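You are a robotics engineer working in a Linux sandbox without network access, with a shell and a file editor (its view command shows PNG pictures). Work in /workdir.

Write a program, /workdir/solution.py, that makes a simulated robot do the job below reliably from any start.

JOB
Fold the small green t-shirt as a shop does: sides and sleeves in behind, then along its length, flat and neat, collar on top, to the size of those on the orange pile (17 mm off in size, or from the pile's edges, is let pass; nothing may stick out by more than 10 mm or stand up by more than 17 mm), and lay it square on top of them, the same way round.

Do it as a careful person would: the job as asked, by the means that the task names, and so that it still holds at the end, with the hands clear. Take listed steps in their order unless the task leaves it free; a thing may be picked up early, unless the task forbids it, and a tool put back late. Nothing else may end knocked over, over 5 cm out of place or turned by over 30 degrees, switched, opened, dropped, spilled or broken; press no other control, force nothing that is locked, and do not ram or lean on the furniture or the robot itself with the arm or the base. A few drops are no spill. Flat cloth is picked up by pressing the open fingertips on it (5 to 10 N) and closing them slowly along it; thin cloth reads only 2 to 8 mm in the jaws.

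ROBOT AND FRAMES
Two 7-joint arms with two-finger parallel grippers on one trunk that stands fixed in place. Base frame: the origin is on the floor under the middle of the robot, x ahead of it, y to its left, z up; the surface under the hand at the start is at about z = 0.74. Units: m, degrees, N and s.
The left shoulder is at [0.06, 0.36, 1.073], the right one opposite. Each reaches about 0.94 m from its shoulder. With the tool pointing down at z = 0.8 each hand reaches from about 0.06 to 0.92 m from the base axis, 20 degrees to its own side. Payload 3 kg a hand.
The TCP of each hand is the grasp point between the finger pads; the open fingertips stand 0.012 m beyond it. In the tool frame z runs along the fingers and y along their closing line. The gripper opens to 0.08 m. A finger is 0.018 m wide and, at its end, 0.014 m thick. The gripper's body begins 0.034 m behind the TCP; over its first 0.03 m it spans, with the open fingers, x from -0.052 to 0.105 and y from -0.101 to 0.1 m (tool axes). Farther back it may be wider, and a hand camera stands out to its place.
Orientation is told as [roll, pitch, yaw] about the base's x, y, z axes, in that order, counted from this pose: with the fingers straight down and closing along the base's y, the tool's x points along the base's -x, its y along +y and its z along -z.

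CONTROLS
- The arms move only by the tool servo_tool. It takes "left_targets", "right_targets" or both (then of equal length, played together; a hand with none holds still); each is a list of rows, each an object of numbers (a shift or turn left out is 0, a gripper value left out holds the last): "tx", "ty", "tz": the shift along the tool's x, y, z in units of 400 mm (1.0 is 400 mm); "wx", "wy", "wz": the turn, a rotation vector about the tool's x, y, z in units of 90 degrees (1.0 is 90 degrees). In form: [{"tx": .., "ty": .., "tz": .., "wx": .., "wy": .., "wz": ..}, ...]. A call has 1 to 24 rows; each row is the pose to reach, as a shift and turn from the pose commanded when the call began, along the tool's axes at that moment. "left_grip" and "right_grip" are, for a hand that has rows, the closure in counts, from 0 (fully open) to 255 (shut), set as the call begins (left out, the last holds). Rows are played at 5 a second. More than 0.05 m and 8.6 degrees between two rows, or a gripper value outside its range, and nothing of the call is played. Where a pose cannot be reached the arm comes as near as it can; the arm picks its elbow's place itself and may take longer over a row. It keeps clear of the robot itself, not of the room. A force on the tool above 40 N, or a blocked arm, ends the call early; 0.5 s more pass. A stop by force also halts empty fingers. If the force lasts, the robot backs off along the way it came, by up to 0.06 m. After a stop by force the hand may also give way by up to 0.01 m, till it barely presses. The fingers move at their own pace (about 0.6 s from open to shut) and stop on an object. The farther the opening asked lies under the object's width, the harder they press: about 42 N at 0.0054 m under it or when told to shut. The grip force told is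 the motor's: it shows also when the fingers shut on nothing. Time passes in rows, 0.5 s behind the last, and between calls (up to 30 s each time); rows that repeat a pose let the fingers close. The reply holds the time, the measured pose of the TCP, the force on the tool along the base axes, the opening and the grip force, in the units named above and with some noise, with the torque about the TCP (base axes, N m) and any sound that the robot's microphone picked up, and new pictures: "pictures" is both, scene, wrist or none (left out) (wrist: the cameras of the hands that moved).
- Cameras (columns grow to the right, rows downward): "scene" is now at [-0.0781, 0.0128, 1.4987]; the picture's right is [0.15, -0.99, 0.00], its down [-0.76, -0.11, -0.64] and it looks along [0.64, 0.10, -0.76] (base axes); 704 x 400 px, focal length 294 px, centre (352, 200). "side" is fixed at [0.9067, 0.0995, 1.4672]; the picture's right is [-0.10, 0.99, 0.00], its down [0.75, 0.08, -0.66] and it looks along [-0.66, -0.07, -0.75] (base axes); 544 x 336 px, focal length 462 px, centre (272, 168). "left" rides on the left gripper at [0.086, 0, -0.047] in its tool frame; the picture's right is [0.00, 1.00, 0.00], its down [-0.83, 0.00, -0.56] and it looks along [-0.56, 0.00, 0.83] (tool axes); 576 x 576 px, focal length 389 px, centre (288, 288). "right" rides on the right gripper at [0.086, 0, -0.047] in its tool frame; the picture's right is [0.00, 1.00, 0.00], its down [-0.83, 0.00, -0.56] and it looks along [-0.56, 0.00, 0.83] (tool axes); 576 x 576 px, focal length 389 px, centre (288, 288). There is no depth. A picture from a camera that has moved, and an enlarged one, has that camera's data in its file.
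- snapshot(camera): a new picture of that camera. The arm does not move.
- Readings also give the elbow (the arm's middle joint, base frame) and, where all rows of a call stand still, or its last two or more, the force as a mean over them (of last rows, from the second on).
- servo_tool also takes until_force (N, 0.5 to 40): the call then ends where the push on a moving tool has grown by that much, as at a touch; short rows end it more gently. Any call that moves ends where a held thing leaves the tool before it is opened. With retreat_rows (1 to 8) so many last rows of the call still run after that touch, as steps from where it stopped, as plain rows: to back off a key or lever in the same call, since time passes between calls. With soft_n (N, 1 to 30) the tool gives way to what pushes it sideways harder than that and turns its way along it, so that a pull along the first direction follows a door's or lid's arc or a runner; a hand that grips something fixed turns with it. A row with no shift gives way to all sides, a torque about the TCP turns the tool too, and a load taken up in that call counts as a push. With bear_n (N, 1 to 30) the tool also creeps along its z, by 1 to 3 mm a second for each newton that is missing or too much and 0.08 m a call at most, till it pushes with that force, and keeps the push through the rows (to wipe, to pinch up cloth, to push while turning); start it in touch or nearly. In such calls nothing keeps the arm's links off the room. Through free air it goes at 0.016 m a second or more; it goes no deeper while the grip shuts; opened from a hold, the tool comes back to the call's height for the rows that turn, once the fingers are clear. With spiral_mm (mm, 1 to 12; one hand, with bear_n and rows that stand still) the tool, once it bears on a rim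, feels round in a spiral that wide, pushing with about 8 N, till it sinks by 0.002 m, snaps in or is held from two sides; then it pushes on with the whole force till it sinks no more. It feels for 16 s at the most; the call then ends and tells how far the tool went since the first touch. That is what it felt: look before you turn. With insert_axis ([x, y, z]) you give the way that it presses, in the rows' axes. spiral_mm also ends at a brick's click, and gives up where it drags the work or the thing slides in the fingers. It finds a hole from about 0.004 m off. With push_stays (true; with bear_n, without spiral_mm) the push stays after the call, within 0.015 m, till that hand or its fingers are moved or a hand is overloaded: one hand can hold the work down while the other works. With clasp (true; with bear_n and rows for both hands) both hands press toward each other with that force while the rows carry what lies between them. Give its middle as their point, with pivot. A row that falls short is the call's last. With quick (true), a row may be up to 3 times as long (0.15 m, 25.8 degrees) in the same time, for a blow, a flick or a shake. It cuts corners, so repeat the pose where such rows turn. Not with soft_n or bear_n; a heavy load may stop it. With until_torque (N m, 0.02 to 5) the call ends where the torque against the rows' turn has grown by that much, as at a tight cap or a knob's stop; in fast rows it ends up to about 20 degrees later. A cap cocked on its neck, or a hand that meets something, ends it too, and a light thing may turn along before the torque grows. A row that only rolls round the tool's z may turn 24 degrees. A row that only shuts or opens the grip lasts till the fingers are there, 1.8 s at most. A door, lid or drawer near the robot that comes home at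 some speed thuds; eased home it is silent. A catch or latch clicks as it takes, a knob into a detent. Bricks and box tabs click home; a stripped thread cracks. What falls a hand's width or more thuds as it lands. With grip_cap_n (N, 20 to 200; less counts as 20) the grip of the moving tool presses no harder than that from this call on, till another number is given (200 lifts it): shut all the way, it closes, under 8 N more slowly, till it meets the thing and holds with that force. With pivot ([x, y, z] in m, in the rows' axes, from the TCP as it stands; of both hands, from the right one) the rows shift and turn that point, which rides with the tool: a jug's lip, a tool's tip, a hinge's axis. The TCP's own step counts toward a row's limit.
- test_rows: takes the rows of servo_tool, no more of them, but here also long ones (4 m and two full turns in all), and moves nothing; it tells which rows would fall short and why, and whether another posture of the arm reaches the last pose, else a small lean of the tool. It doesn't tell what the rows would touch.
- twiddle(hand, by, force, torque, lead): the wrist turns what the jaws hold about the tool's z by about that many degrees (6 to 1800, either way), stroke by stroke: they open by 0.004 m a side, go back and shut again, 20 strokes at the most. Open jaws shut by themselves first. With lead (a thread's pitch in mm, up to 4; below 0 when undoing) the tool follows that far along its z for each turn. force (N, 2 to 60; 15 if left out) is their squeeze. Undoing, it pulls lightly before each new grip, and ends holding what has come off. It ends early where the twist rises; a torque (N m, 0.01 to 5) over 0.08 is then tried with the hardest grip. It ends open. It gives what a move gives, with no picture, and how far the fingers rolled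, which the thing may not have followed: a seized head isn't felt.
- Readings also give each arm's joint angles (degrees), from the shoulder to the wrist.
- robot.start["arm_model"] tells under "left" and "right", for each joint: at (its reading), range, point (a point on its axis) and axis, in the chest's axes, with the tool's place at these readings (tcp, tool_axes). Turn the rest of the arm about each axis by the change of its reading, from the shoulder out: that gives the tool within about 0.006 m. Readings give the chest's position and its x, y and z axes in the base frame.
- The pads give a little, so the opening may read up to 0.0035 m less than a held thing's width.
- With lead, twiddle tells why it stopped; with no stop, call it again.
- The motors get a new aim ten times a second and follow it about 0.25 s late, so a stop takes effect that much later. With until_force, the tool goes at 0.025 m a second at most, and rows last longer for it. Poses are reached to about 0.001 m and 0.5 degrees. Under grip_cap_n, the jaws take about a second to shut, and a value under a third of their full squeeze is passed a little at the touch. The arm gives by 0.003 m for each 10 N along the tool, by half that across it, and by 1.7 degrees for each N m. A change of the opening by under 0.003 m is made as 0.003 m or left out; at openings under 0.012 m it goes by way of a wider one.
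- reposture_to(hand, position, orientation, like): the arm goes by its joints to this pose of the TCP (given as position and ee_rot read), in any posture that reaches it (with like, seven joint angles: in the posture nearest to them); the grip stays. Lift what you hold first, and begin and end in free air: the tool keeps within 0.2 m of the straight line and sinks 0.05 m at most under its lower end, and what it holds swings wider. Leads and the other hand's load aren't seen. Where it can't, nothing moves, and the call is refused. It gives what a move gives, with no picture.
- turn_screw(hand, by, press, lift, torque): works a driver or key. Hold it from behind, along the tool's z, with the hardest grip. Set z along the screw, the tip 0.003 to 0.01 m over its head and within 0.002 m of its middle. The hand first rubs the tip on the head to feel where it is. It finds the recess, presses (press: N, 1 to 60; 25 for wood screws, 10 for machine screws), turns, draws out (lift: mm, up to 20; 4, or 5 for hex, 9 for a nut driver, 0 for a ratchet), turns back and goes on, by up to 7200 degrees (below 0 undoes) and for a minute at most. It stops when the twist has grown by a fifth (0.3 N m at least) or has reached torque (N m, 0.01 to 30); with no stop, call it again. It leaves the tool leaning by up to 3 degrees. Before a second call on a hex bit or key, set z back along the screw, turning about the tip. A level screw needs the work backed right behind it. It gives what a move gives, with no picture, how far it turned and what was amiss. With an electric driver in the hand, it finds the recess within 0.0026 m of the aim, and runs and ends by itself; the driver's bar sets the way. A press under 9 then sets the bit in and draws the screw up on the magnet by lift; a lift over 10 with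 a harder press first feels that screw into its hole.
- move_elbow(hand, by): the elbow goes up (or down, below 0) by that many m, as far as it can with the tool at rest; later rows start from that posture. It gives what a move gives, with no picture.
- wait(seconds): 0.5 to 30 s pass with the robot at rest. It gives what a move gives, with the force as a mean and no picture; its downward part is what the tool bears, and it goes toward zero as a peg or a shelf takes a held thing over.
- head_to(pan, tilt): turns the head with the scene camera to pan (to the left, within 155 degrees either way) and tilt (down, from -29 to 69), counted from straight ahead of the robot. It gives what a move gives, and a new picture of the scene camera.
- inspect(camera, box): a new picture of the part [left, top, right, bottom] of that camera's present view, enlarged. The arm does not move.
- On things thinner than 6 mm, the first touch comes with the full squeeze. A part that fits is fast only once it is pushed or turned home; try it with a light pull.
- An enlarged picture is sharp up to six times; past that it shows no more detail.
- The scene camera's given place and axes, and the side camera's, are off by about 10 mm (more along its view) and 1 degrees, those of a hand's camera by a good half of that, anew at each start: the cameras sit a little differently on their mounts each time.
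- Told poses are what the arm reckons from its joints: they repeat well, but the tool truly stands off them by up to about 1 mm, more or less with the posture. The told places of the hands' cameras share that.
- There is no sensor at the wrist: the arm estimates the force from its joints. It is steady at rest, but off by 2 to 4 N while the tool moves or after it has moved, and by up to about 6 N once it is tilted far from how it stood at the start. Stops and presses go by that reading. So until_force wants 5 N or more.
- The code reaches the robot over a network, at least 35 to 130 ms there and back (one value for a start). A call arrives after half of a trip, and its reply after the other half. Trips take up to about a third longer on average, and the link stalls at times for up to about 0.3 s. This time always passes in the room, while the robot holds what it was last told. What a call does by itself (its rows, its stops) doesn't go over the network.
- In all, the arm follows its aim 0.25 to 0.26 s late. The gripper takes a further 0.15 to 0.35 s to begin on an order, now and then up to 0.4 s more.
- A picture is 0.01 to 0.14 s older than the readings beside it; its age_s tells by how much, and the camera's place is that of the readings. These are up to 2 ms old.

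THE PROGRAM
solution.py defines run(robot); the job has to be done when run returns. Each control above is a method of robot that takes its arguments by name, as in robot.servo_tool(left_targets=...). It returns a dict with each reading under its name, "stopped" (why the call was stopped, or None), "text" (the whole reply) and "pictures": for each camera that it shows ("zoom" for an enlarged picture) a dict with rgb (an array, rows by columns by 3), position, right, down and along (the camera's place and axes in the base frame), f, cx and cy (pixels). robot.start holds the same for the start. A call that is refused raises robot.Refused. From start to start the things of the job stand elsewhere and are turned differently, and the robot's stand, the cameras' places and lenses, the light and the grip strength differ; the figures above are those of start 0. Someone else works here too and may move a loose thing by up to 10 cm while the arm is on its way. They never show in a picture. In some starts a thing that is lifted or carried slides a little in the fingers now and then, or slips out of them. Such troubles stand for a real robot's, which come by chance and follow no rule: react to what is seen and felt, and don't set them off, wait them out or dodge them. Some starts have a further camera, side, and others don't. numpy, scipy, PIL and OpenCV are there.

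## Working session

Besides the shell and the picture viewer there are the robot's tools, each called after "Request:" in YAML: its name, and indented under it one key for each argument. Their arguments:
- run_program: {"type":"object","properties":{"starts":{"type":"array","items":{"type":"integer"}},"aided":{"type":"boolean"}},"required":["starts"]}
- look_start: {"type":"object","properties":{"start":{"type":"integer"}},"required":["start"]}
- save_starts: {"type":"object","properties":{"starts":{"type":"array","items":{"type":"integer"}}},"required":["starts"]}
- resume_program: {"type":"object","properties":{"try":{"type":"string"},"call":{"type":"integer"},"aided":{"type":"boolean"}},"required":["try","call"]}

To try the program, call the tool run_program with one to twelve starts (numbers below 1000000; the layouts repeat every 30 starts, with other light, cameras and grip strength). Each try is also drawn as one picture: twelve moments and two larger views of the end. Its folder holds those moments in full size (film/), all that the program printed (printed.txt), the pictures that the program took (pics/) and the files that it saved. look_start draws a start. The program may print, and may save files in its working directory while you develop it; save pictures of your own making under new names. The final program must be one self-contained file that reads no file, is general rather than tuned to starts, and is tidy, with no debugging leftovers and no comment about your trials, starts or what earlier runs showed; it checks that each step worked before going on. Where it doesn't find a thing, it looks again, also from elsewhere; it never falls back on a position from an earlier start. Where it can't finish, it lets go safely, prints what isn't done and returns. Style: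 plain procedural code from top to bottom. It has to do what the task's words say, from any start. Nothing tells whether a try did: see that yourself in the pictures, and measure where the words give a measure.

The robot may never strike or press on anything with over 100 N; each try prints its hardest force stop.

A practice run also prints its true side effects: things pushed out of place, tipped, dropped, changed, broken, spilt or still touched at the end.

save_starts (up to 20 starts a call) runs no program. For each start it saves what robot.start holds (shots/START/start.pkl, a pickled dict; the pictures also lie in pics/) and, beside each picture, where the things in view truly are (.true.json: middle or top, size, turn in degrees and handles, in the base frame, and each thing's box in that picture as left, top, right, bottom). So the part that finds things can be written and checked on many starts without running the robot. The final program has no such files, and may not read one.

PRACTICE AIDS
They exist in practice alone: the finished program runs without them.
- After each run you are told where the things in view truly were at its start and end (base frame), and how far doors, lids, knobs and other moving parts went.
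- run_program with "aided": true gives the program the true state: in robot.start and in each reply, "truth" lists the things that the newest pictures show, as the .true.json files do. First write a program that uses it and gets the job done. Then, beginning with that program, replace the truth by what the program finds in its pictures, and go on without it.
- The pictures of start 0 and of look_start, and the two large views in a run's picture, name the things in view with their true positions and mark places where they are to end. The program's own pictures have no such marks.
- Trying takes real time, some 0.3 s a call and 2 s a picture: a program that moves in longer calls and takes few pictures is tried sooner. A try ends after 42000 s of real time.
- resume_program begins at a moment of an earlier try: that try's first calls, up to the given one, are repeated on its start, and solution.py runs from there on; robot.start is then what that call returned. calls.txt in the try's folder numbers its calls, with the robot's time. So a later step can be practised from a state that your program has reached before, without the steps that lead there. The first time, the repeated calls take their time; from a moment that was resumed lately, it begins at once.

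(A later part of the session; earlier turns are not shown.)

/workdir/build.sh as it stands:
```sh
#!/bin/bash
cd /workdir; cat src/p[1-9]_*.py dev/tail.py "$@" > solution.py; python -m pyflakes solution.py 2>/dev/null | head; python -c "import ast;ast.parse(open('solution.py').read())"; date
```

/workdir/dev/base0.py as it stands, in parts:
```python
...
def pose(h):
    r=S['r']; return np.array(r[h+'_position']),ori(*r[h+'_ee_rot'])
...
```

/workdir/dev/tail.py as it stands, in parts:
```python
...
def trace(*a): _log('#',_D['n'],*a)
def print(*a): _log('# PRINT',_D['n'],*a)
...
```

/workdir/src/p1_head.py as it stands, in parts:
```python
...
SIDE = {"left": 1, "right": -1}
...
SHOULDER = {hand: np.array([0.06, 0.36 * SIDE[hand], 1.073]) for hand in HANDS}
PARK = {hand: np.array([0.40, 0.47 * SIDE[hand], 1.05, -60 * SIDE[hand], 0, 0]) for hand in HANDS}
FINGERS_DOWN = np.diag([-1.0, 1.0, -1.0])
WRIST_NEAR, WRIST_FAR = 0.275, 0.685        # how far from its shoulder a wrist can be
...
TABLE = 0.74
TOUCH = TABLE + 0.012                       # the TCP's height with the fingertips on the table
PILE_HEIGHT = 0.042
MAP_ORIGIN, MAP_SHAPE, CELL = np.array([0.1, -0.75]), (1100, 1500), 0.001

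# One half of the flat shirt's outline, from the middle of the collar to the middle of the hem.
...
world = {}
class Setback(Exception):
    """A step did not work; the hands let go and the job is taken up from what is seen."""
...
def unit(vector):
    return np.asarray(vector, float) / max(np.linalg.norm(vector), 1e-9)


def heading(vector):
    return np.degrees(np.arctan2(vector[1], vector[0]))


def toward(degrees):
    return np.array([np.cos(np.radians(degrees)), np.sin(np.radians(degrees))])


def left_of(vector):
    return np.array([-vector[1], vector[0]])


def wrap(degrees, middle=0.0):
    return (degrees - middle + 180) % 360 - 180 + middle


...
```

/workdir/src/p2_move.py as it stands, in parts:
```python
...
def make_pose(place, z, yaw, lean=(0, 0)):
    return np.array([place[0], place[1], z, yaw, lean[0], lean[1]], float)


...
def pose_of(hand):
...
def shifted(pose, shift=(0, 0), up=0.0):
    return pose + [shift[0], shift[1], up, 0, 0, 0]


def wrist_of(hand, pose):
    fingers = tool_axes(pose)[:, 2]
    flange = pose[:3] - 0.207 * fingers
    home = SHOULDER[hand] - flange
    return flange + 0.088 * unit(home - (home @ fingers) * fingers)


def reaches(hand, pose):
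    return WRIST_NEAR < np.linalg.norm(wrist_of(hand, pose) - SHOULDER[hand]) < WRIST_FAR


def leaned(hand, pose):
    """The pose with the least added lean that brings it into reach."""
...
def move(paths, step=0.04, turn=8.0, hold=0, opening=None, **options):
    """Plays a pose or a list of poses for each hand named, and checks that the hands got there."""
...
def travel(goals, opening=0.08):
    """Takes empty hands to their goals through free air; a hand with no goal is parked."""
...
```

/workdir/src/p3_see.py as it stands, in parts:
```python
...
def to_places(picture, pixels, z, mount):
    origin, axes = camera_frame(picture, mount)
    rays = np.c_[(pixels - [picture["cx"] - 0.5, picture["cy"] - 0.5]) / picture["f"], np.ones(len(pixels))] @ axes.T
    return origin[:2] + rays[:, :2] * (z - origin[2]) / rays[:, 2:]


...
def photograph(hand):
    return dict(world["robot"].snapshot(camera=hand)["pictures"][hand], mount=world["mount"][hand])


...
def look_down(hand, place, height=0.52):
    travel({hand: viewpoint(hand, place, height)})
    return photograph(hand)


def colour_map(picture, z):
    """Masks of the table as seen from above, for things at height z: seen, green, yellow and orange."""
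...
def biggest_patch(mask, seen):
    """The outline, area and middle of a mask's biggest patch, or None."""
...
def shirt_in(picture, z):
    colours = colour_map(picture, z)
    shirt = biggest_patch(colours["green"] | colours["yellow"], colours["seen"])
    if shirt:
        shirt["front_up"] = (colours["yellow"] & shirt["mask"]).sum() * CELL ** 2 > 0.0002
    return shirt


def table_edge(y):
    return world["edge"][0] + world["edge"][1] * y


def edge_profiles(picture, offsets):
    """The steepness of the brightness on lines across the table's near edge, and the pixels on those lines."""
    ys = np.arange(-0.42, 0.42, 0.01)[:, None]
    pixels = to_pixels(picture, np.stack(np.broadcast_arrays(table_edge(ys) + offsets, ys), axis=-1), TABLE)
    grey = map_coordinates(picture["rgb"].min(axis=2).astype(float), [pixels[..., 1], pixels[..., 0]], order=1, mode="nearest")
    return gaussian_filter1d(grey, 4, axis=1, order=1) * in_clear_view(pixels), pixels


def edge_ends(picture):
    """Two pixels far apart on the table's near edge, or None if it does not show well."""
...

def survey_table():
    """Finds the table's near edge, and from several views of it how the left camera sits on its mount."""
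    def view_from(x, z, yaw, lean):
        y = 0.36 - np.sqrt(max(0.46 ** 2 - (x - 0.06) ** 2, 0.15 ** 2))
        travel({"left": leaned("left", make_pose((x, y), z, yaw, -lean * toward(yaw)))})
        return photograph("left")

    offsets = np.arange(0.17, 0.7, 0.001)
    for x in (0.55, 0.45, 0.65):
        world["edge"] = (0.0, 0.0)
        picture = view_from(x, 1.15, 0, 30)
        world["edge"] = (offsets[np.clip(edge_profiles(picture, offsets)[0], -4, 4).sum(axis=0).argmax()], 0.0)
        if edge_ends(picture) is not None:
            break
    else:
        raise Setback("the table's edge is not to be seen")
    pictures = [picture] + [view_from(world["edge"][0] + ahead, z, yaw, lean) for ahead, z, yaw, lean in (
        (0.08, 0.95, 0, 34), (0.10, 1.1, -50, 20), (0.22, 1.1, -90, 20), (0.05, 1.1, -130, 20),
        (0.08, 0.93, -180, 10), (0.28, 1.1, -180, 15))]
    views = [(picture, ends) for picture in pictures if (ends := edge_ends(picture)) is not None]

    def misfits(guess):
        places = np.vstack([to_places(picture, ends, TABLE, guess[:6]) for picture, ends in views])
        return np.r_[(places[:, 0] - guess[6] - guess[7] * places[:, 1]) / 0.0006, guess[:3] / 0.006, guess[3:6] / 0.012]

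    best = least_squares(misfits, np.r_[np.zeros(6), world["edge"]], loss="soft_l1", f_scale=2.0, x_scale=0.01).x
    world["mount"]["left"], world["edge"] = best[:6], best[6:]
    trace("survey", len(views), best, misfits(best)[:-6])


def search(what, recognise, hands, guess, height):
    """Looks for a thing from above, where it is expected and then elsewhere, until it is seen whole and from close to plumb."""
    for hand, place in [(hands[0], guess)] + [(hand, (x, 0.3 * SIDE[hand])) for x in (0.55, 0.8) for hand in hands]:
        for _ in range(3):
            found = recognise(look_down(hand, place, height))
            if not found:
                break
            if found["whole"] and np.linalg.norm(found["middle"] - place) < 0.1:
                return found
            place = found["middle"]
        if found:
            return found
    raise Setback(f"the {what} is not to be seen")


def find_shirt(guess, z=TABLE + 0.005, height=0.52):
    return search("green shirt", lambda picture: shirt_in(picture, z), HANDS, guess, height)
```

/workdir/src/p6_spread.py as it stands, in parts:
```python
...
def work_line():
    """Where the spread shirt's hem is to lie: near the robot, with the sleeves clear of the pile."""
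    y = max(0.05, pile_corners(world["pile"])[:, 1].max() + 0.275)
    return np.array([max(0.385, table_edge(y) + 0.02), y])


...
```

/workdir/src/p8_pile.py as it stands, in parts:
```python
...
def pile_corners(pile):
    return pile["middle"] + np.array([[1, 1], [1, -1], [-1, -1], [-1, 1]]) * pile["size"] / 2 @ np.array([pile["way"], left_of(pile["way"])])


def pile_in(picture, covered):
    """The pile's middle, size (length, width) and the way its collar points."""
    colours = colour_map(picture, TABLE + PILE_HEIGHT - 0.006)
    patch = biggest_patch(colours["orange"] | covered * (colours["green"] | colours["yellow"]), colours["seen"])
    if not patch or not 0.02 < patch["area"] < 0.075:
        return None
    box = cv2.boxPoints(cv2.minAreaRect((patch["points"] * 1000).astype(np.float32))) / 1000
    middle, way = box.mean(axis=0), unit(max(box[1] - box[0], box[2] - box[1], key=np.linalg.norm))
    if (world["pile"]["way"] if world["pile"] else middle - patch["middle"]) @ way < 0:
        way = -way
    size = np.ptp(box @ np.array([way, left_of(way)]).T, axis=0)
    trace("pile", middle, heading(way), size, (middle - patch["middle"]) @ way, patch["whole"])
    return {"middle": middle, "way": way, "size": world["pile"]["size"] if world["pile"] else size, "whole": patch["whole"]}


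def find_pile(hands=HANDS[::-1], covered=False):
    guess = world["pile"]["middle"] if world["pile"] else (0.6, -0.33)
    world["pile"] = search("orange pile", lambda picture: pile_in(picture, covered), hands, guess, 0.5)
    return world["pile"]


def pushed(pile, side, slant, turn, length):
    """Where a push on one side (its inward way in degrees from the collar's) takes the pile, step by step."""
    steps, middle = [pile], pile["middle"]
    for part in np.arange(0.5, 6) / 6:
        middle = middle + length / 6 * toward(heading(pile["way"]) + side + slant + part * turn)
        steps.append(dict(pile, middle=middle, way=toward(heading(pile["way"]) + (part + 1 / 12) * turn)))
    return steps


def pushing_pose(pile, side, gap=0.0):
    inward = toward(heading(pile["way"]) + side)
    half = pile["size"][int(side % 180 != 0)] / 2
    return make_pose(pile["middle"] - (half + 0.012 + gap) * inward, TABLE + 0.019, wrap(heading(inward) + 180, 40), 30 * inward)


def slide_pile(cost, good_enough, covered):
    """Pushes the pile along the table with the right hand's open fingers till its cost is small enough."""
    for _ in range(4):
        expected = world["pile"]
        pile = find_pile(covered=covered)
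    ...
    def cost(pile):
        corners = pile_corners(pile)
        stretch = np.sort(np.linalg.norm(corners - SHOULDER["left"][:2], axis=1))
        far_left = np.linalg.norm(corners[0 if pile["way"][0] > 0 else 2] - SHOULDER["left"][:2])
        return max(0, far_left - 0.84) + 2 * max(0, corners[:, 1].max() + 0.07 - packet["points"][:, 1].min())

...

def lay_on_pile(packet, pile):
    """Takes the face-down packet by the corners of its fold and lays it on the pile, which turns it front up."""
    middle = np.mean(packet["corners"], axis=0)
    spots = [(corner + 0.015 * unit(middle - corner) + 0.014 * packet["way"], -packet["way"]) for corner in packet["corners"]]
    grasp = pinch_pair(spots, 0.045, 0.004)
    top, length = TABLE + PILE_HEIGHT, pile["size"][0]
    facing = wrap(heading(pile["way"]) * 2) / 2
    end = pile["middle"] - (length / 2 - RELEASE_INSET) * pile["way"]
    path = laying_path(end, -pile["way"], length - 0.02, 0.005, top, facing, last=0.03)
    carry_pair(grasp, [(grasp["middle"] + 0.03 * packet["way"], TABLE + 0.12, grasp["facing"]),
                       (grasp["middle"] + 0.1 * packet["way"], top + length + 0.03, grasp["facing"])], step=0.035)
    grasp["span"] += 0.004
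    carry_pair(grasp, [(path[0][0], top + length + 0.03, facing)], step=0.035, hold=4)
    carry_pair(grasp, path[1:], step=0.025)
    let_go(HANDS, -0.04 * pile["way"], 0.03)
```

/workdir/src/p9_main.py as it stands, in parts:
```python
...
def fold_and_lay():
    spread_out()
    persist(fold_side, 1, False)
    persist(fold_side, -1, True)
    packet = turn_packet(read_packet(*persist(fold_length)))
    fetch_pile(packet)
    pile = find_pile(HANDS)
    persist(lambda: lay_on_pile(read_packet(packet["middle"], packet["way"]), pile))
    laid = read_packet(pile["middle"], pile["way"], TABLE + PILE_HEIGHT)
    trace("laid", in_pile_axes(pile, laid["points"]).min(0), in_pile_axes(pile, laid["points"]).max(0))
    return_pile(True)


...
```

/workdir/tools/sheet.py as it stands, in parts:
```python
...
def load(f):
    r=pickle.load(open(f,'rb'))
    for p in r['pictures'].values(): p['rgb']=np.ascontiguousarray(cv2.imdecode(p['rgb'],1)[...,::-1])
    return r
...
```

View /workdir/view/a.png

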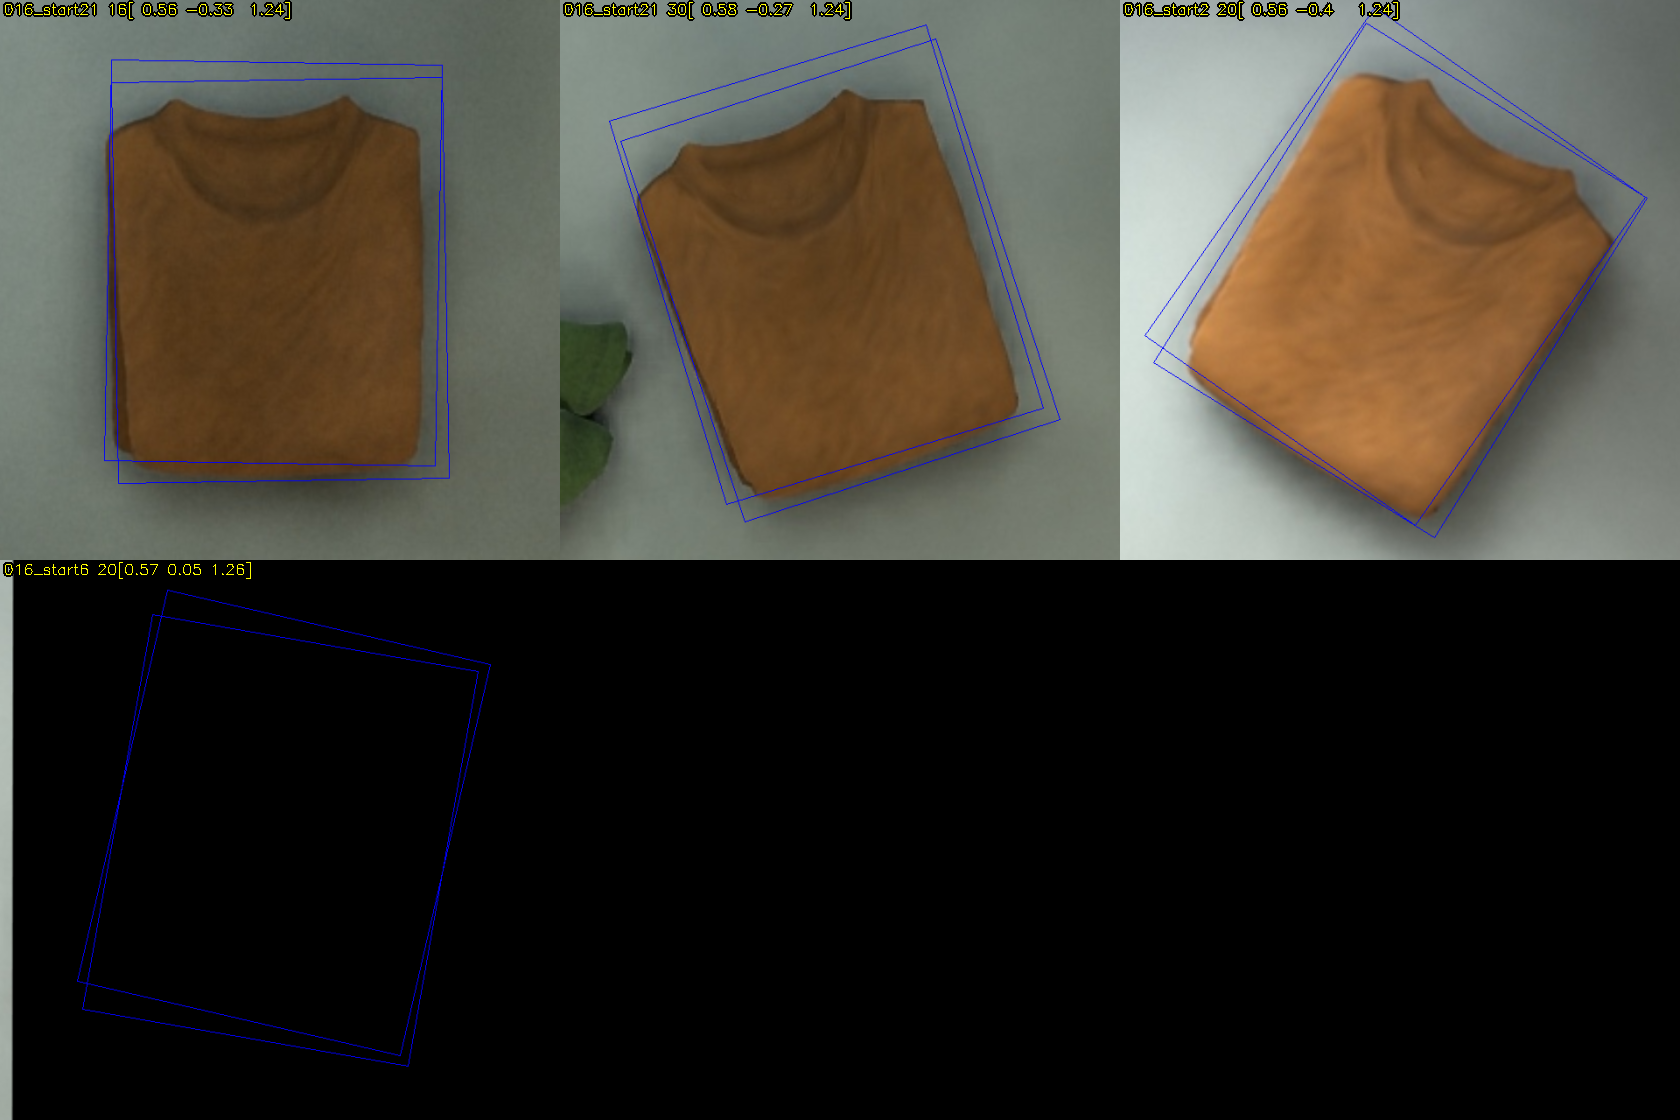

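```bash
cd /workdir && ls runs/016_start21/film; sed -n '/^\[33\]/,$p' runs/016_start21/log.txt | cut -c1-250 | head -40; cat runs/016_start21/calls.txt | tail -8 | cut -c1-300
```

```text
00_0s.png
01_6s.png
02_12s.png
03_17s.png
04_23s.png
05_29s.png
06_29s.png
07_37s.png
08_43s.png
09_50s.png
10_58s.png
11_61s.png
[33] t=52.8 w=44 travel<slide_pile<return_pile<experiment l:[0.3998,0.47,1.05][-0.,0.,-60] F[2,-0.,-2] w0.0799 r:[0.5895,-0.1651,0.9796][0.,30,110] F[-0.,0.,2] w0.0799 
    q [-6,-33,-11,154,-7,60,-72] [33,12,-5,118,-33,59,-62]
    T green [[0.56,-0.056,0.741],[0.543,0.008,0.741],[0.531,0.049,0.745],[0.589,-0.134,0.741]] neck [0.575,0.066,0.741] top 0.813 corners [[0.463,-0.104],[0.616,-0.16],[0.607,0.051],[0.447,0.019]]
[34] t=52.8 w=44 photograph<slide_pile<return_pile<experiment<run 
    T green [[0.56,-0.056,0.741],[0.543,0.008,0.741],[0.531,0.049,0.745],[0.589,-0.134,0.741]] neck [0.575,0.066,0.741] top 0.813 corners [[0.463,-0.104],[0.616,-0.16],[0.607,0.051],[0.447,0.019]]
    T orange [0.634,-0.287,0.771] 18
    T orange [0.643,-0.279,0.75] 17
# 34 pile [0.6342,-0.2835] 19.55 [0.2153,0.1802] 0.0021 True
[35] t=54.4 w=45 slide_pile<return_pile<experiment<run l:[0.3997,0.47,1.05][-0.,0.,-60] F[2,-0.,-2] w0.0799 r:[0.5909,-0.1658,0.8385][0.,30,109] F[0.,-0.,2] w0.0799 
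    q [-6,-33,-11,154,-7,60,-72] [34,27,-8,119,-38,45,-52]
    T green [[0.56,-0.056,0.741],[0.543,0.008,0.741],[0.531,0.049,0.745],[0.589,-0.134,0.741]] neck [0.575,0.066,0.741] top 0.813 corners [[0.463,-0.104],[0.616,-0.16],[0.607,0.051],[0.447,0.019]]
[36] t=58.2 w=61 slide_pile<return_pile<experiment<run l:[0.3998,0.4701,1.05][-0.,0.,-60] F[2,-0.,-1] w0.0799 r:[0.5909,-0.1638,0.7591][0.,30,109] F[-0.,-0.,2] w0.0799 
    q [-6,-33,-11,154,-7,60,-72] [34,38,-9,116,-41,39,-47]
    T green [[0.56,-0.056,0.741],[0.543,0.008,0.741],[0.531,0.049,0.745],[0.589,-0.134,0.741]] neck [0.575,0.066,0.741] top 0.808 corners [[0.464,-0.104],[0.616,-0.159],[0.607,0.051],[0.447,0.019]]
[37] t=61.2 w=81 slide_pile<return_pile<experiment<run l:[0.4,0.4699,1.05][-0.,0.,-60] F[2,-0.,-1] w0.0799 r:[0.6336,-0.2529,0.762][-1,30,98] F[-1,1,1] w0.0799 STOP stopped in row 12 (right hand): the force on the tool passed its limit at 40 N (the r
    TXT stops so far: 1, the hardest at 40 N
    TXT stopped in row 12 (right hand): the force on the tool passed its limit at 40 N (the readings are from after the stop); the commanded pose is now the measured one
    q [-6,-33,-11,154,-7,60,-72] [27,40,-11,112,-37,40,-49]
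    T green [[0.56,-0.056,0.741],[0.543,0.008,0.741],[0.531,0.049,0.745],[0.589,-0.134,0.741]] neck [0.575,0.066,0.741] top 0.81 corners [[0.447,0.019],[0.463,-0.104],[0.622,-0.157],[0.607,0.051]]
# EXC Traceback (most recent call last):
  File "solution.py", line 1015, in run
    try: (experiment if 'experiment' in globals() else _run)(_Proxy(robot))
         ~~~~~~~~~~~~~~~~~~~~~~~~~~~~~~~~~~~~~~~~~~~~~~~~~~~^^^^^^^^^^^^^^^
  File "solution.py", line 1025, in experiment
    return_pile(False)
    ~~~~~~~~~~~^^^^^^^
  File "solution.py", line 919, in return_pile
    slide_pile(lambda pile: np.linalg.norm(pile["middle"] - home["middle"]) + 0.0008 * abs(wrap(heading(pile["way"]) - heading(home["way"]))),
    ~~~~~~~~~~^^^^^^^^^^^^^^^^^^^^^^^^^^^^^^^^^^^^^^^^^^^^^^^^^^^^^^^^^^^^^^^^^^^^^^^^^^^^^^^^^^^^^^^^^^^^^^^^^^^^^^^^^^^^^^^^^^^^^^^^^^^^^^^^
               0.022, covered)
               ^^^^^^^^^^^^^^^
  File "solution.py", line 894, in slide_pile
    move({"right": path[1:]}, step=0.012, turn=3)
    ~~~~^^^^^^^^^^^^^^^^^^^^^^^^^^^^^^^^^^^^^^^^^
  File "solution.py", line 208, in move
    raise Setback(f"a move was stopped: {reply['stopped']}")
<run_path>.Setback: a move was stopped: stopped in row 12 (right hand): the force on the tool passed its limit at 40 N (the readings are from after the stop); the commanded pose is now the measured one

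# END
30 46.7 s snapshot
31 50.0 s servo_tool
32 50.1 s snapshot
33 52.8 s servo_tool
34 52.9 s snapshot
35 54.4 s servo_tool
36 58.2 s servo_tool
37 61.2 s servo_tool
```

View /workdir/runs/016_start21/film.png

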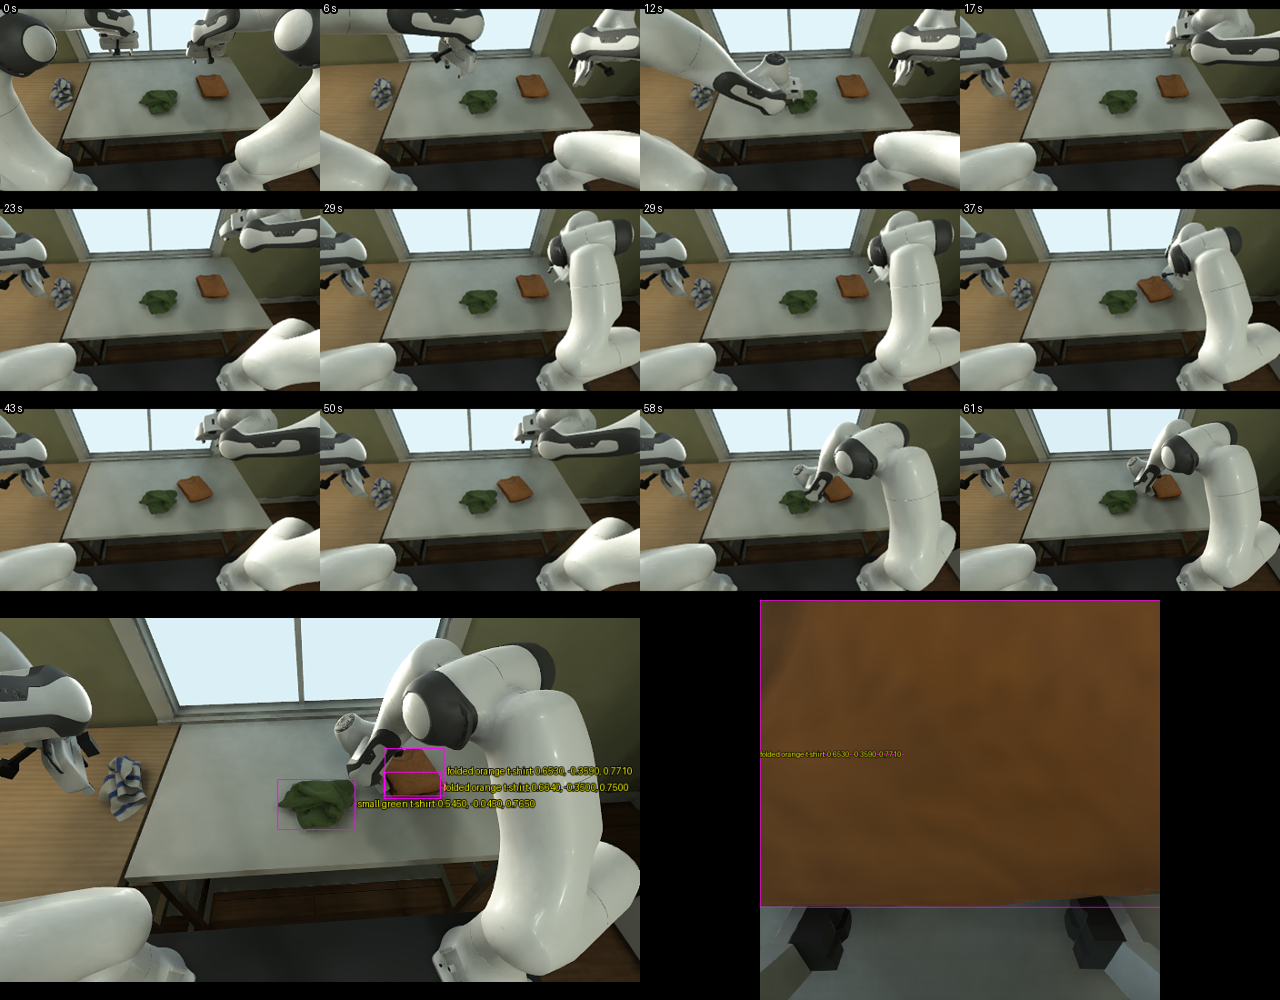

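```bash
cd /workdir && for s in 2 6 14 16 21 26; do echo == $s; grep -A1 -E 'slide_pile' runs/016_start$s/log.txt | grep -vE 'photograph|T green|T orange|^--' | sed -E 's/^.*(r:\[[^ ]*\]) .*/\1/' | paste - - | grep -E '0\.75[0-9]*\]|0\.76[0-9]*\]' | cut -c1-150; done; ls shots | head -40 | tr '\n' ' '; python - <<'E'
import pickle
s=pickle.load(open('/workdir/shots/0/start.pkl','rb'))
for j in s['arm_model']['right']['joints'] if 'joints' in s['arm_model']['right'] else s['arm_model']['right'].items(): print(j)
E
```

```text
== 2
r:[0.6643,-0.2928,0.7595][-0.,30,58]	    q [-5,-34,-12,154,-8,60,-71] [26,50,-17,93,-9,60,-39]
r:[0.5795,-0.3651,0.7592][0.,30,70]	    q [-5,-34,-12,154,-8,60,-71] [28,37,-22,121,-20,41,-45]
r:[0.5162,-0.5939,0.7591][0.,30,-110]	    q [-5,-34,-12,154,-8,60,-72] [-2,38,-32,122,66,55,26]
r:[0.5903,-0.4081,0.7591][0.,30,-84]	    q [-5,-34,-12,154,-8,60,-72] [12,39,-24,117,59,54,28]
r:[0.5581,-0.1817,0.759][-0.,30,99]	    q [-7,-33,-11,154,-7,60,-72] [23,35,2,120,-46,45,-35]
r:[0.6141,-0.297,0.7587][1,30,85]	    q [-7,-33,-11,154,-7,60,-72] [14,38,-1,113,-39,46,-40]
== 6
r:[0.6709,-0.5817,0.7582][-0.,30,-101]	    q [0.,-35,-17,154,-11,60,-69] [8,62,-44,89,73,75,35]
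r:[0.7107,-0.3674,0.7588][0.,30,-72]	    q [0.,-35,-17,154,-11,60,-69] [23,61,-40,85,65,76,31]
r:[0.7084,-0.3391,0.7588][0.,30,-68]	    q [0.,-35,-17,154,-11,60,-69] [26,61,-40,85,64,76,30]
r:[0.6271,-0.1259,0.7636][-1,30,114]	    q [1,-34,-18,153,-12,60,-68] [52,45,-26,109,-22,34,-63]
r:[0.7229,-0.3341,0.7617][-0.,30,85]	    q [1,-34,-18,154,-12,60,-68] [32,55,-28,91,-8,47,-66]
r:[0.7272,-0.3636,0.7617][-0.,30,81]	    q [1,-34,-18,154,-12,60,-68] [29,56,-28,89,-7,49,-65]
r:[0.6558,-0.5937,0.759][-0.,30,-109]	    q [1,-34,-18,154,-12,60,-68] [0.,54,-33,95,67,64,40]
r:[0.6699,-0.55,0.7591][0.,30,-106]	    q [1,-34,-18,154,-12,60,-68] [4,53,-33,96,68,63,41]
== 14
r:[0.7641,-0.4767,0.7584][-0.,30,-105]	    q [-17,-33,-1,154,-0.,59,-78] [15,68,-45,77,80,73,51]
r:[0.7707,-0.2619,0.7583][0.,30,-75]	    q [-17,-33,-1,154,-0.,59,-78] [27,70,-41,69,72,77,45]
== 16
r:[0.4501,-0.5908,0.7597][0.,30,-108]	    q [-5,-34,-12,154,-8,59,-71] [-19,29,-17,132,56,46,23]
r:[0.5087,-0.4487,0.7588][-0.,30,-89]	    q [-5,-34,-12,154,-8,59,-71] [-8,29,-9,132,52,43,27]
== 21
r:[0.6531,-0.5381,0.7597][0.,30,-88]	    q [-8,-33,-10,154,-6,60,-73] [7,55,-36,94,62,71,29]
r:[0.66,-0.3846,0.7583][-0.,30,-74]	    q [-8,-33,-10,154,-6,60,-73] [19,51,-32,99,59,67,29]
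r:[0.5909,-0.1638,0.7591][0.,30,109]	    q [-6,-33,-11,154,-7,60,-72] [34,38,-9,116,-41,39,-47]
r:[0.6336,-0.2529,0.762][-1,30,98]	    TXT stops so far: 1, the hardest at 40 N
== 26
r:[0.6682,-0.3465,0.7589][0.,30,-109]	    q [-4,-34,-14,154,-8,60,-71] [27,46,-32,110,80,50,48]
r:[0.6961,-0.2039,0.7585][0.,30,-90]	    q [-4,-34,-13,154,-9,60,-70] [34,51,-30,98,72,55,51]
r:[0.5491,-0.1046,0.7586][-0.,30,-178]	    q [-5,-34,-12,154,-8,60,-71] [74,52,-52,130,-54,-24,-82]
r:[0.6369,-0.1024,0.7594][0.,30,172]	    q [-5,-34,-12,154,-8,60,-71] [47,45,-28,114,-58,-1,-83]
0 1 10 11 12 13 14 15 16 17 18 19 2 20 21 22 23 24 25 26 27 28 29 3 4 5 6 7 8 9 ('at', [17.66, -5.76, 5.34, 126.93, 0.73, 58.86, 22.66])
('range', [[-164.0, 164.0], [-99.0, 99.0], [-164.0, 164.0], [6.0, 174.0], [-164.0, 164.0], [-33.0, 179.0], [-209.0, 119.0]])
('point', [[0.06, -0.36, 0.0], [0.06, -0.36, 0.0], [0.0298, -0.3696, 0.3144], [0.1053, -0.3375, 0.3226], [0.4476, -0.1938, 0.1944], [0.4476, -0.1938, 0.1944], [0.5287, -0.1599, 0.0873]])
('axis', [[0.0, 0.0, 1.0], [-0.3033, 0.9529, 0.0], [-0.0956, -0.0304, 0.995], [-0.3902, 0.9207, -0.0093], [0.7895, 0.3293, -0.5179], [-0.3841, 0.9233, 0.0015], [-0.0015, 0.001, -1.0]])
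('slides', [False, False, False, False, False, False, False])
('tcp', [0.5285, -0.1598, -0.0127])
('tool_axes', [[-1.0, 0.0012, 0.0015], [0.0012, 1.0, 0.001], [-0.0015, 0.001, -1.0]])
```

```bash
cd /workdir && python - <<'E'
import re
p='src/p3_see.py'; s=open(p).read()
a=s.index('def survey_table():'); b=s.index('def search(')
s=s[:a]+'''def view_edge(hand, x, z, yaw, lean):
    y = 0.36 - np.sqrt(max(0.46 ** 2 - (x - 0.06) ** 2, 0.15 ** 2))
    yaw *= SIDE[hand]
    travel({hand: leaned(hand, make_pose((x, y * SIDE[hand]), z, yaw, -lean * toward(yaw)))})
    return photograph(hand)


def find_table_edge():
    offsets = np.arange(0.17, 0.7, 0.001)
    for hand, x in ((hand, x) for hand in HANDS for x in (0.55, 0.45, 0.65)):
        world["edge"] = (0.0, 0.0)
        picture = view_edge(hand, x, 1.15, 0, 30)
        world["edge"] = (offsets[np.clip(edge_profiles(picture, offsets)[0], -4, 4).sum(axis=0).argmax()], 0.0)
        if edge_ends(picture) is not None:
            return
    raise Setback("the table's edge is not to be seen")


def calibrate(hand):
    """Works out from several views of the table's near edge where that runs and how a hand's camera sits on its mount."""
    pictures = [view_edge(hand, world["edge"][0] + ahead, z, yaw, lean) for ahead, z, yaw, lean in (
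        (0.2, 1.15, 0, 30), (0.08, 0.95, 0, 34), (0.10, 1.1, -50, 20), (0.22, 1.1, -90, 20), (0.05, 1.1, -130, 20),
        (0.08, 0.93, -180, 10), (0.28, 1.1, -180, 15))]
    views = [(picture, ends) for picture in pictures if (ends := edge_ends(picture)) is not None]
    if not views:
        raise Setback("the table's edge is not to be seen")

    def misfits(guess):
        places = np.vstack([to_places(picture, ends, TABLE, guess[:6]) for picture, ends in views])
        return np.r_[(places[:, 0] - guess[6] - guess[7] * places[:, 1]) / 0.0006, guess[:3] / 0.006, guess[3:6] / 0.012]

    best = least_squares(misfits, np.r_[np.zeros(6), world["edge"]], loss="soft_l1", f_scale=2.0, x_scale=0.01).x
    world["mount"][hand], world["edge"] = best[:6], best[6:]
    trace("survey", hand, len(views), best, np.abs(misfits(best)[:-6]).max())


'''+s[b:]
s=s.replace('''def find_shirt(guess, z=TABLE + 0.005, height=0.52):
    return search("green shirt", lambda picture: shirt_in(picture, z), HANDS, guess, height)''','''def find_shirt(guess, z=TABLE + 0.005, height=0.52):
    return search("green shirt", lambda picture: shirt_in(picture, z), guess, height)''')
s=s.replace('''def search(what, recognise, hands, guess, height):''','''def search(what, recognise, guess, height):''')
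s=s.replace('''    for hand, place in [(hands[0], guess)] + [(hand, (x, 0.3 * SIDE[hand])) for x in (0.55, 0.8) for hand in hands]:
        for _ in range(3):
            found = recognise(look_down(hand, place, height))''','''    for place in [guess] + [(x, y) for x in (0.55, 0.8) for y in (-0.3, 0.3)]:
        for _ in range(3):
            found = recognise(look_down("left" if place[1] > 0 else "right", place, height))''')
open(p,'w').write(s)

p='src/p8_pile.py'; s=open(p).read()
a=s.index('def pile_in('); b=s.index('def lay_on_pile(')
s=s[:a]+'''def pile_in(picture, covered):
    """The pile's middle, size (length, width) and the way its collar points: the collar's end has the sloping corners."""
    colours = colour_map(picture, TABLE + PILE_HEIGHT - 0.006)
    patch = biggest_patch(colours["orange"] | covered * (colours["green"] | colours["yellow"]), colours["seen"])
    if not patch or not 0.02 < patch["area"] < 0.075:
        return None
    box = cv2.boxPoints(cv2.minAreaRect((patch["points"] * 1000).astype(np.float32))) / 1000
    middle, way = box.mean(axis=0), unit(max(box[1] - box[0], box[2] - box[1], key=np.linalg.norm))
    bare = np.linalg.norm(box[:, None] - patch["points"], axis=2).min(axis=1)
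    if (world["pile"]["way"] if world["pile"] else (bare - bare.mean()) @ box) @ way < 0:
        way = -way
    size = np.ptp(box @ np.array([way, left_of(way)]).T, axis=0) + 2 * PILE_RIM
    trace("pile", middle, heading(way), size, bare, patch["whole"])
    return {"middle": middle, "way": way, "size": world["pile"]["size"] if world["pile"] else size, "whole": patch["whole"]}


def find_pile(covered=False):
    guess = world["pile"]["middle"] if world["pile"] else (0.62, -0.33)
    world["pile"] = search("orange pile", lambda picture: pile_in(picture, covered), guess, 0.5)
    return world["pile"]


def pushed(pile, side, slant, turn, length):
    """Where a push on one side (its inward way in degrees from the collar's) takes the pile, step by step."""
    steps, middle = [pile], pile["middle"]
    for part in np.arange(0.5, 6) / 6:
        middle = middle + length / 6 * toward(heading(pile["way"]) + side + slant + part * turn)
        steps.append(dict(pile, middle=middle, way=toward(heading(pile["way"]) + (part + 1 / 12) * turn)))
    return steps


def pushing_pose(hand, pile, side, gap=0.0):
    inward = toward(heading(pile["way"]) + side)
    half = pile["size"][int(side % 180 != 0)] / 2
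    return make_pose(pile["middle"] - (half + 0.012 + gap) * inward, TABLE + 0.02,
                     wrap(heading(inward) + 180, -25 * SIDE[hand]), 30 * inward)


def can_push(hand, steps, side):
    path = [pushing_pose(hand, steps[0], side, 0.025)] + [pushing_pose(hand, step, side) for step in steps]
    return np.ptp([pose[3] for pose in path]) < 90 and all(reaches(hand, pose) for pose in path)


def plan_push(pile, cost, undoable):
    """The hand, the side and the steps of the push that lowers the cost most; if undoable, one that can be pushed back."""
    plans = [(side, pushed(pile, side, slant, bend * length, length), 0.05 * length + 0.0002 * abs(slant) + 0.00002 * abs(bend))
             for side in (90, -90, 0, 180) for slant in (-15, 0, 15)
             for bend in np.arange(-150, 151, 30) for length in np.arange(0.02, 0.36, 0.015)]
    for side, steps, _ in sorted(plans, key=lambda plan: cost(plan[1][-1]) + plan[2]):
        if cost(steps[-1]) > cost(pile) - 0.005:
            break
        on_table = all((corners[:, 0] > table_edge(corners[:, 1]) + 0.005).all() for corners in map(pile_corners, steps))
        hands = [hand for hand in HANDS[::-1] if on_table and can_push(hand, steps, side)]
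        if hands and (not undoable or all(any(can_push(hand, [step], side + 180) for hand in HANDS) for step in steps[3:])):
            return hands[0], side, steps
    return None


def push(hand, side, steps, covered):
    """Sets the open fingers beside the pile, unless a last look shows that it has been moved, and pushes."""
    start = pushing_pose(hand, steps[0], side, 0.025)
    travel({hand: leaned(hand, shifted(start, up=0.22))})
    again = pile_in(photograph(hand), covered)
    if again and again["whole"] and np.linalg.norm(again["middle"] - steps[0]["middle"]) > 0.025:
        return
    move({hand: shifted(start, up=0.08)})
    if not move({hand: start}, step=0.01, until_force=10)["stopped"]:
        world.update(pushed=True, pile=None)
        try:
            move({hand: [pushing_pose(hand, step, side) for step in steps]}, step=0.012, turn=3)
        except Setback as setback:
            print(f"While sliding the pile: {setback}.")
        world["pile"] = min(steps, key=lambda step: np.linalg.norm((pushing_pose(hand, step, side) - pose_of(hand))[:2]))
    back = shifted(pose_of(hand), -0.03 * unit(pose_of(hand)[4:]))
    move({hand: [back, shifted(back, up=0.1)]}, step=0.02)


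def slide_pile(cost, good_enough, covered, undoable):
    """Pushes the pile along the table till its cost is small enough."""
    for pushes in range(7):
        expected = world["pile"]
        pile = find_pile(covered)
        if not world["pushed"] and np.linalg.norm(pile["middle"] - expected["middle"]) > 0.025:
            world["home"] = pile
        plan = cost(pile) > good_enough and pushes < 6 and plan_push(pile, cost, undoable)
        if not plan:
            return cost(pile)
        trace("push", *plan[:2], plan[2][-1]["middle"], heading(plan[2][-1]["way"]), cost(plan[2][-1]))
        push(*plan, covered)


def fetching_cost(pile, packet):
    """How far the pile lies out of the left hand's reach, or too close to the packet."""
    corners = pile_corners(pile)
    far_left = np.linalg.norm(corners[0 if pile["way"][0] > 0 else 2] - SHOULDER["left"][:2])
    return max(0, far_left - 0.84) + 2 * max(0, corners[:, 1].max() + 0.07 - packet["points"][:, 1].min())


def distance_from_home(pile):
    home = world["home"]
    return np.linalg.norm(pile["middle"] - home["middle"]) + 0.0008 * abs(wrap(heading(pile["way"]) - heading(home["way"])))


def fetch_pile(packet):
    if slide_pile(lambda pile: fetching_cost(pile, packet), 0.025, False, True) > 0.05:
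        raise Setback("the pile would not slide into both hands' reach")


def return_pile(covered):
    if world["pushed"] and slide_pile(distance_from_home, 0.025, covered, False) > 0.05:
        raise Setback("the pile would not slide back to its place")


'''+s[b:]
open(p,'w').write(s)
p='src/p1_head.py'; s=open(p).read()
s=s.replace("PILE_HEIGHT = 0.042\n","PILE_HEIGHT = 0.042\nPILE_RIM = 0.003                            # the pile's rounded rim, which does not show from above\n")
s=s.replace("0.47 * SIDE[hand]","0.52 * SIDE[hand]")
open(p,'w').write(s)
p='src/p9_main.py'; s=open(p).read()
s=s.replace("    pile = find_pile(HANDS)\n","    pile = world[\"pile\"]\n").replace("        survey_table()\n","        find_table_edge()\n        for hand in HANDS:\n            calibrate(hand)\n")
open(p,'w').write(s)
E
./build.sh; ls shots/0 shots/0/pics; cat shots/0/pics/*scene.true.json | head -c 900; ls tools dev; grep -rn "0.269\|x_e\|edge" tools/*.py | head -5
```

```text
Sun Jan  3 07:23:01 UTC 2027
shots/0:
pics
start.pkl

shots/0/pics:
000_left.json
000_left.png
000_left.true.json
000_right.json
000_right.png
000_right.true.json
000_scene.json
000_scene.png
000_scene.true.json
000_side.json
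000_side.png
000_side.true.json
{"time_s": 0.0, "things": [{"name": "small green t-shirt", "centre": [0.542, 0.08, 0.766], "corners": [[0.433, 0.123, 0.745], [0.474, 0.005, 0.771], [0.635, -0.018, 0.747], [0.583, 0.187, 0.748]], "top_z": 0.813, "own_corners": [[0.559, 0.072, 0.741], [0.529, 0.132, 0.741], [0.51, 0.169, 0.745], [0.603, 0.002, 0.741]], "lies_open": 0.24, "neck": [0.549, 0.194, 0.741], "box": [318, 178, 394, 226]}, {"name": "folded orange t-shirt", "centre": [0.535, -0.307, 0.771], "size": [0.189, 0.229, 0.021], "yaw": -101.0, "tilt": 0, "foot_top_z": [0.761, 0.782], "box": [451, 183, 512, 245]}, {"name": "folded orange t-shirt", "centre": [0.545, -0.309, 0.75], "size": [0.189, 0.229, 0.021], "yaw": -103.0, "tilt": 0, "foot_top_z": [0.738, 0.762], "box": [447, 186, 504, 247]}]}dev:
base0.py
base1.py
e1.py
e10.py
e11.py
e12.py
e13.py
e2.py
e3.py
e4.py
e5.py
e6.py
e7.py
e8.py
e9.py
tail.py
x1.py

tools:
cal1.py
g.py
ik.py
lg.py
mc.py
mont.py
sheet.py
tops.py
tools/mc.py:15:        if ok.sum()<5: print('no edge',pos,yaw,pitch);continue
```

```bash
cd /workdir && cat > /tmp/t3.py <<'E'
import json,glob,time
exec(''.join(open(f).read() for f in sorted(glob.glob('/workdir/src/p[1-9]_*.py'))))
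def trace(*a): pass
for k in range(30):
    T=[t for f in glob.glob('/workdir/shots/%d/pics/*.true.json'%k) for t in json.load(open(f))['things'] if 'orange' in t['name']]
    t=max(T,key=lambda t:t['centre'][2])
    pile={'middle':np.array(t['centre'][:2]),'way':toward(t['yaw']+90),'size':np.array([0.222,0.184])}
    world.update(pile=pile,home=pile,edge=({14:0.52,6:0.417,26:0.419}.get(k,0.3),0))
    wl=work_line(); packet={'points':np.array([[0.5,max(wl[1],0.11)-0.095]])}
    out='%2d %s %4.0f wl %.2f c=%.2f|'%(k,pile['middle'],heading(pile['way']),wl[1],fetching_cost(pile,packet))
    t0=time.time()
    for cost,und in((lambda p:fetching_cost(p,packet),True),(distance_from_home,False)):
        for i in range(5):
            plan=cost(pile)>0.025 and plan_push(pile,cost,und)
            if not plan: break
            pile=plan[2][-1]; out+=' %s%d %s %.0f'%(plan[0][0],plan[1],pile['middle'].round(2),heading(pile['way']))
        out+=' c=%.3f|'%cost(pile)
    print(out,'%.1fs'%(time.time()-t0))
E
python /tmp/t3.py
```

```text
 0 [ 0.535 -0.307]  -11 wl 0.08 c=0.01| c=0.008| c=0.000| 0.0s
 1 [ 0.634 -0.336]   -3 wl 0.05 c=0.08| r90 [ 0.63 -0.24] 6 c=0.000| r-90 [ 0.63 -0.34] -3 c=0.000| 0.4s
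 2 [ 0.602 -0.403]  -32 wl 0.05 c=0.17| r90 [ 0.66 -0.18] 3 c=0.000| r-90 [ 0.6 -0.4] -32 c=0.000| 0.4s
 3 [ 0.487 -0.376]  -23 wl 0.05 c=0.06| r180 [ 0.44 -0.36] -17 c=0.000| l0 [ 0.49 -0.38] -23 c=0.000| 0.4s
 4 [ 0.646 -0.263]   18 wl 0.13 c=0.00| c=0.000| c=0.000| 0.0s
 5 [ 0.595 -0.357]  -24 wl 0.05 c=0.12| r90 [ 0.63 -0.21] -1 c=0.000| r-90 [ 0.6  -0.36] -24 c=0.000| 0.4s
 6 [ 0.702 -0.459]  -10 wl 0.05 c=0.23| r90 [ 0.68 -0.25] 22 c=0.000| r-90 [ 0.7  -0.46] -10 c=0.000| 0.4s
 7 [ 0.599 -0.429]   13 wl 0.05 c=0.08| r90 [ 0.58 -0.34] 13 c=0.000| r-90 [ 0.6  -0.43] 13 c=0.000| 0.4s
 8 [ 0.707 -0.413]  -17 wl 0.05 c=0.22| r90 [ 0.71 -0.19] 18 c=0.000| r-90 [ 0.71 -0.41] -17 c=0.000| 0.4s
 9 [ 0.652 -0.337]  -15 wl 0.06 c=0.12| r90 [ 0.66 -0.2 ] 6 c=0.000| r-90 [ 0.65 -0.34] -15 c=0.000| 0.4s
10 [ 0.615 -0.415]  -11 wl 0.05 c=0.14| r90 [ 0.62 -0.28] 10 c=0.000| r-90 [ 0.62 -0.42] -11 c=0.000| 0.4s
11 [ 0.622 -0.247]   -4 wl 0.13 c=0.02| c=0.017| c=0.000| 0.0s
12 [ 0.583 -0.32 ]   20 wl 0.08 c=0.00| c=0.000| c=0.000| 0.0s
13 [ 0.614 -0.349]   19 wl 0.05 c=0.02| c=0.020| c=0.000| 0.0s
14 [ 0.8   -0.365]  -14 wl 0.05 c=0.25| c=0.254| c=0.000| 0.5s
15 [ 0.549 -0.254]    9 wl 0.13 c=0.00| c=0.000| c=0.000| 0.0s
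16 [ 0.49  -0.471]  -18 wl 0.05 c=0.12| r90 [ 0.51 -0.35] 1 c=0.000| r-90 [ 0.49 -0.47] -18 c=0.000| 0.4s
17 [ 0.614 -0.423]   21 wl 0.05 c=0.07| r90 [ 0.59 -0.35] 21 c=0.000| r-90 [ 0.61 -0.42] 21 c=0.000| 0.4s
18 [ 0.565 -0.301]  -28 wl 0.11 c=0.06| r180 [ 0.51 -0.27] -26 c=0.000| l0 [ 0.56 -0.3 ] -28 c=0.000| 0.4s
19 [ 0.738 -0.346]  -15 wl 0.05 c=0.20| r90 [ 0.69 -0.17] 13 c=0.002| r-90 [ 0.75 -0.34] -9 c=0.013| 0.5s
20 [ 0.573 -0.389]  -22 wl 0.05 c=0.12| r90 [ 0.6  -0.25] -1 c=0.000| r-90 [ 0.57 -0.39] -22 c=0.000| 0.4s
21 [ 0.653 -0.415]    1 wl 0.05 c=0.14| r90 [ 0.63 -0.29] 20 c=0.000| r-90 [ 0.65 -0.42] 1 c=0.000| 0.4s
22 [ 0.513 -0.409]  -24 wl 0.05 c=0.10| r90 [ 0.54 -0.29] -5 c=0.000| r-90 [ 0.51 -0.41] -24 c=0.000| 0.4s
23 [ 0.521 -0.227]   22 wl 0.17 c=0.00| c=0.000| c=0.000| 0.0s
24 [ 0.663 -0.304]  -10 wl 0.08 c=0.10| r90 [ 0.67 -0.19] 7 c=0.000| r-90 [ 0.66 -0.3 ] -10 c=0.000| 0.4s
25 [ 0.704 -0.413]    4 wl 0.05 c=0.17| r90 [ 0.67 -0.26] 23 c=0.000| r-90 [ 0.7  -0.41] 4 c=0.000| 0.4s
26 [ 0.713 -0.23 ]  -20 wl 0.17 c=0.12| r90 [ 0.7  -0.09] 1 c=0.000| l-90 [ 0.71 -0.23] 9 c=0.024| 0.4s
27 [ 0.591 -0.334]   27 wl 0.07 c=0.00| c=0.000| c=0.000| 0.0s
28 [ 0.644 -0.365]    0 wl 0.05 c=0.10| r90 [ 0.63 -0.26] 10 c=0.000| r-90 [ 0.64 -0.36] 0 c=0.000| 0.4s
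29 [ 0.671 -0.29 ]  -10 wl 0.09 c=0.10| r90 [ 0.67 -0.18] 7 c=0.000| r-90 [ 0.67 -0.29] -10 c=0.000| 0.4s
```

```bash
cd /workdir && python - <<'E'
p='src/p8_pile.py'; s=open(p).read()
s=s.replace("0.05 * length + 0.0002 * abs(slant) + 0.00002 * abs(bend))","0.05 * length + 0.0002 * abs(slant) + 0.00002 * abs(bend) + 0.02 * (side % 180 == 0))")
s=s.replace("0.0008 * abs(wrap(heading(pile","0.0015 * abs(wrap(heading(pile")
s=s.replace("all(reaches(hand, pose) for pose in path)","all(reaches(hand, pose, WRIST_FAR + 0.02) for pose in path)")
s=s.replace('''        if cost(steps[-1]) > cost(pile) - 0.005:
            break
        on_table''','''        if cost(steps[-1]) > cost(pile) - 0.005:
            continue
        on_table''')
open(p,'w').write(s)
p='src/p2_move.py'; s=open(p).read()
s=s.replace('''def reaches(hand, pose):
    return WRIST_NEAR < np.linalg.norm(wrist_of(hand, pose) - SHOULDER[hand]) < WRIST_FAR''','''def reaches(hand, pose, farthest=WRIST_FAR):
    return WRIST_NEAR < np.linalg.norm(wrist_of(hand, pose) - SHOULDER[hand]) < farthest''')
open(p,'w').write(s)
E
python /tmp/t3.py | grep -E '^( 3|14|18|19|26| 6| 8)'
```

```text
 3 [ 0.487 -0.376]  -23 wl 0.05 c=0.06| r90 [ 0.51 -0.3 ] -16 c=0.000| r-90 [ 0.49 -0.38] -23 c=0.000| 0.4s
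 6 [ 0.702 -0.459]  -10 wl 0.05 c=0.23| r90 [ 0.68 -0.25] 22 c=0.000| r-90 [ 0.7  -0.46] -10 c=0.000| 0.4s
 8 [ 0.707 -0.413]  -17 wl 0.05 c=0.22| r90 [ 0.71 -0.19] 18 c=0.000| r-90 [ 0.71 -0.41] -17 c=0.000| 0.4s
14 [ 0.8   -0.365]  -14 wl 0.05 c=0.25| r90 [ 0.71 -0.13] 25 r-90 [ 0.72 -0.19] 25 c=0.000| r-90 [ 0.82 -0.37] 1 c=0.038| 0.9s
18 [ 0.565 -0.301]  -28 wl 0.11 c=0.06| r90 [ 0.61 -0.2 ] -15 c=0.000| r-90 [ 0.56 -0.3 ] -28 c=0.000| 0.4s
19 [ 0.738 -0.346]  -15 wl 0.05 c=0.20| r90 [ 0.69 -0.17] 13 c=0.002| r-90 [ 0.74 -0.35] -15 c=0.000| 0.4s
26 [ 0.713 -0.23 ]  -20 wl 0.17 c=0.12| r90 [ 0.7  -0.09] 1 c=0.000| l-90 [ 0.69 -0.23] -12 r90 [ 0.7  -0.21] -15 r0 [ 0.71 -0.22] -18 c=0.010| 0.8s
```

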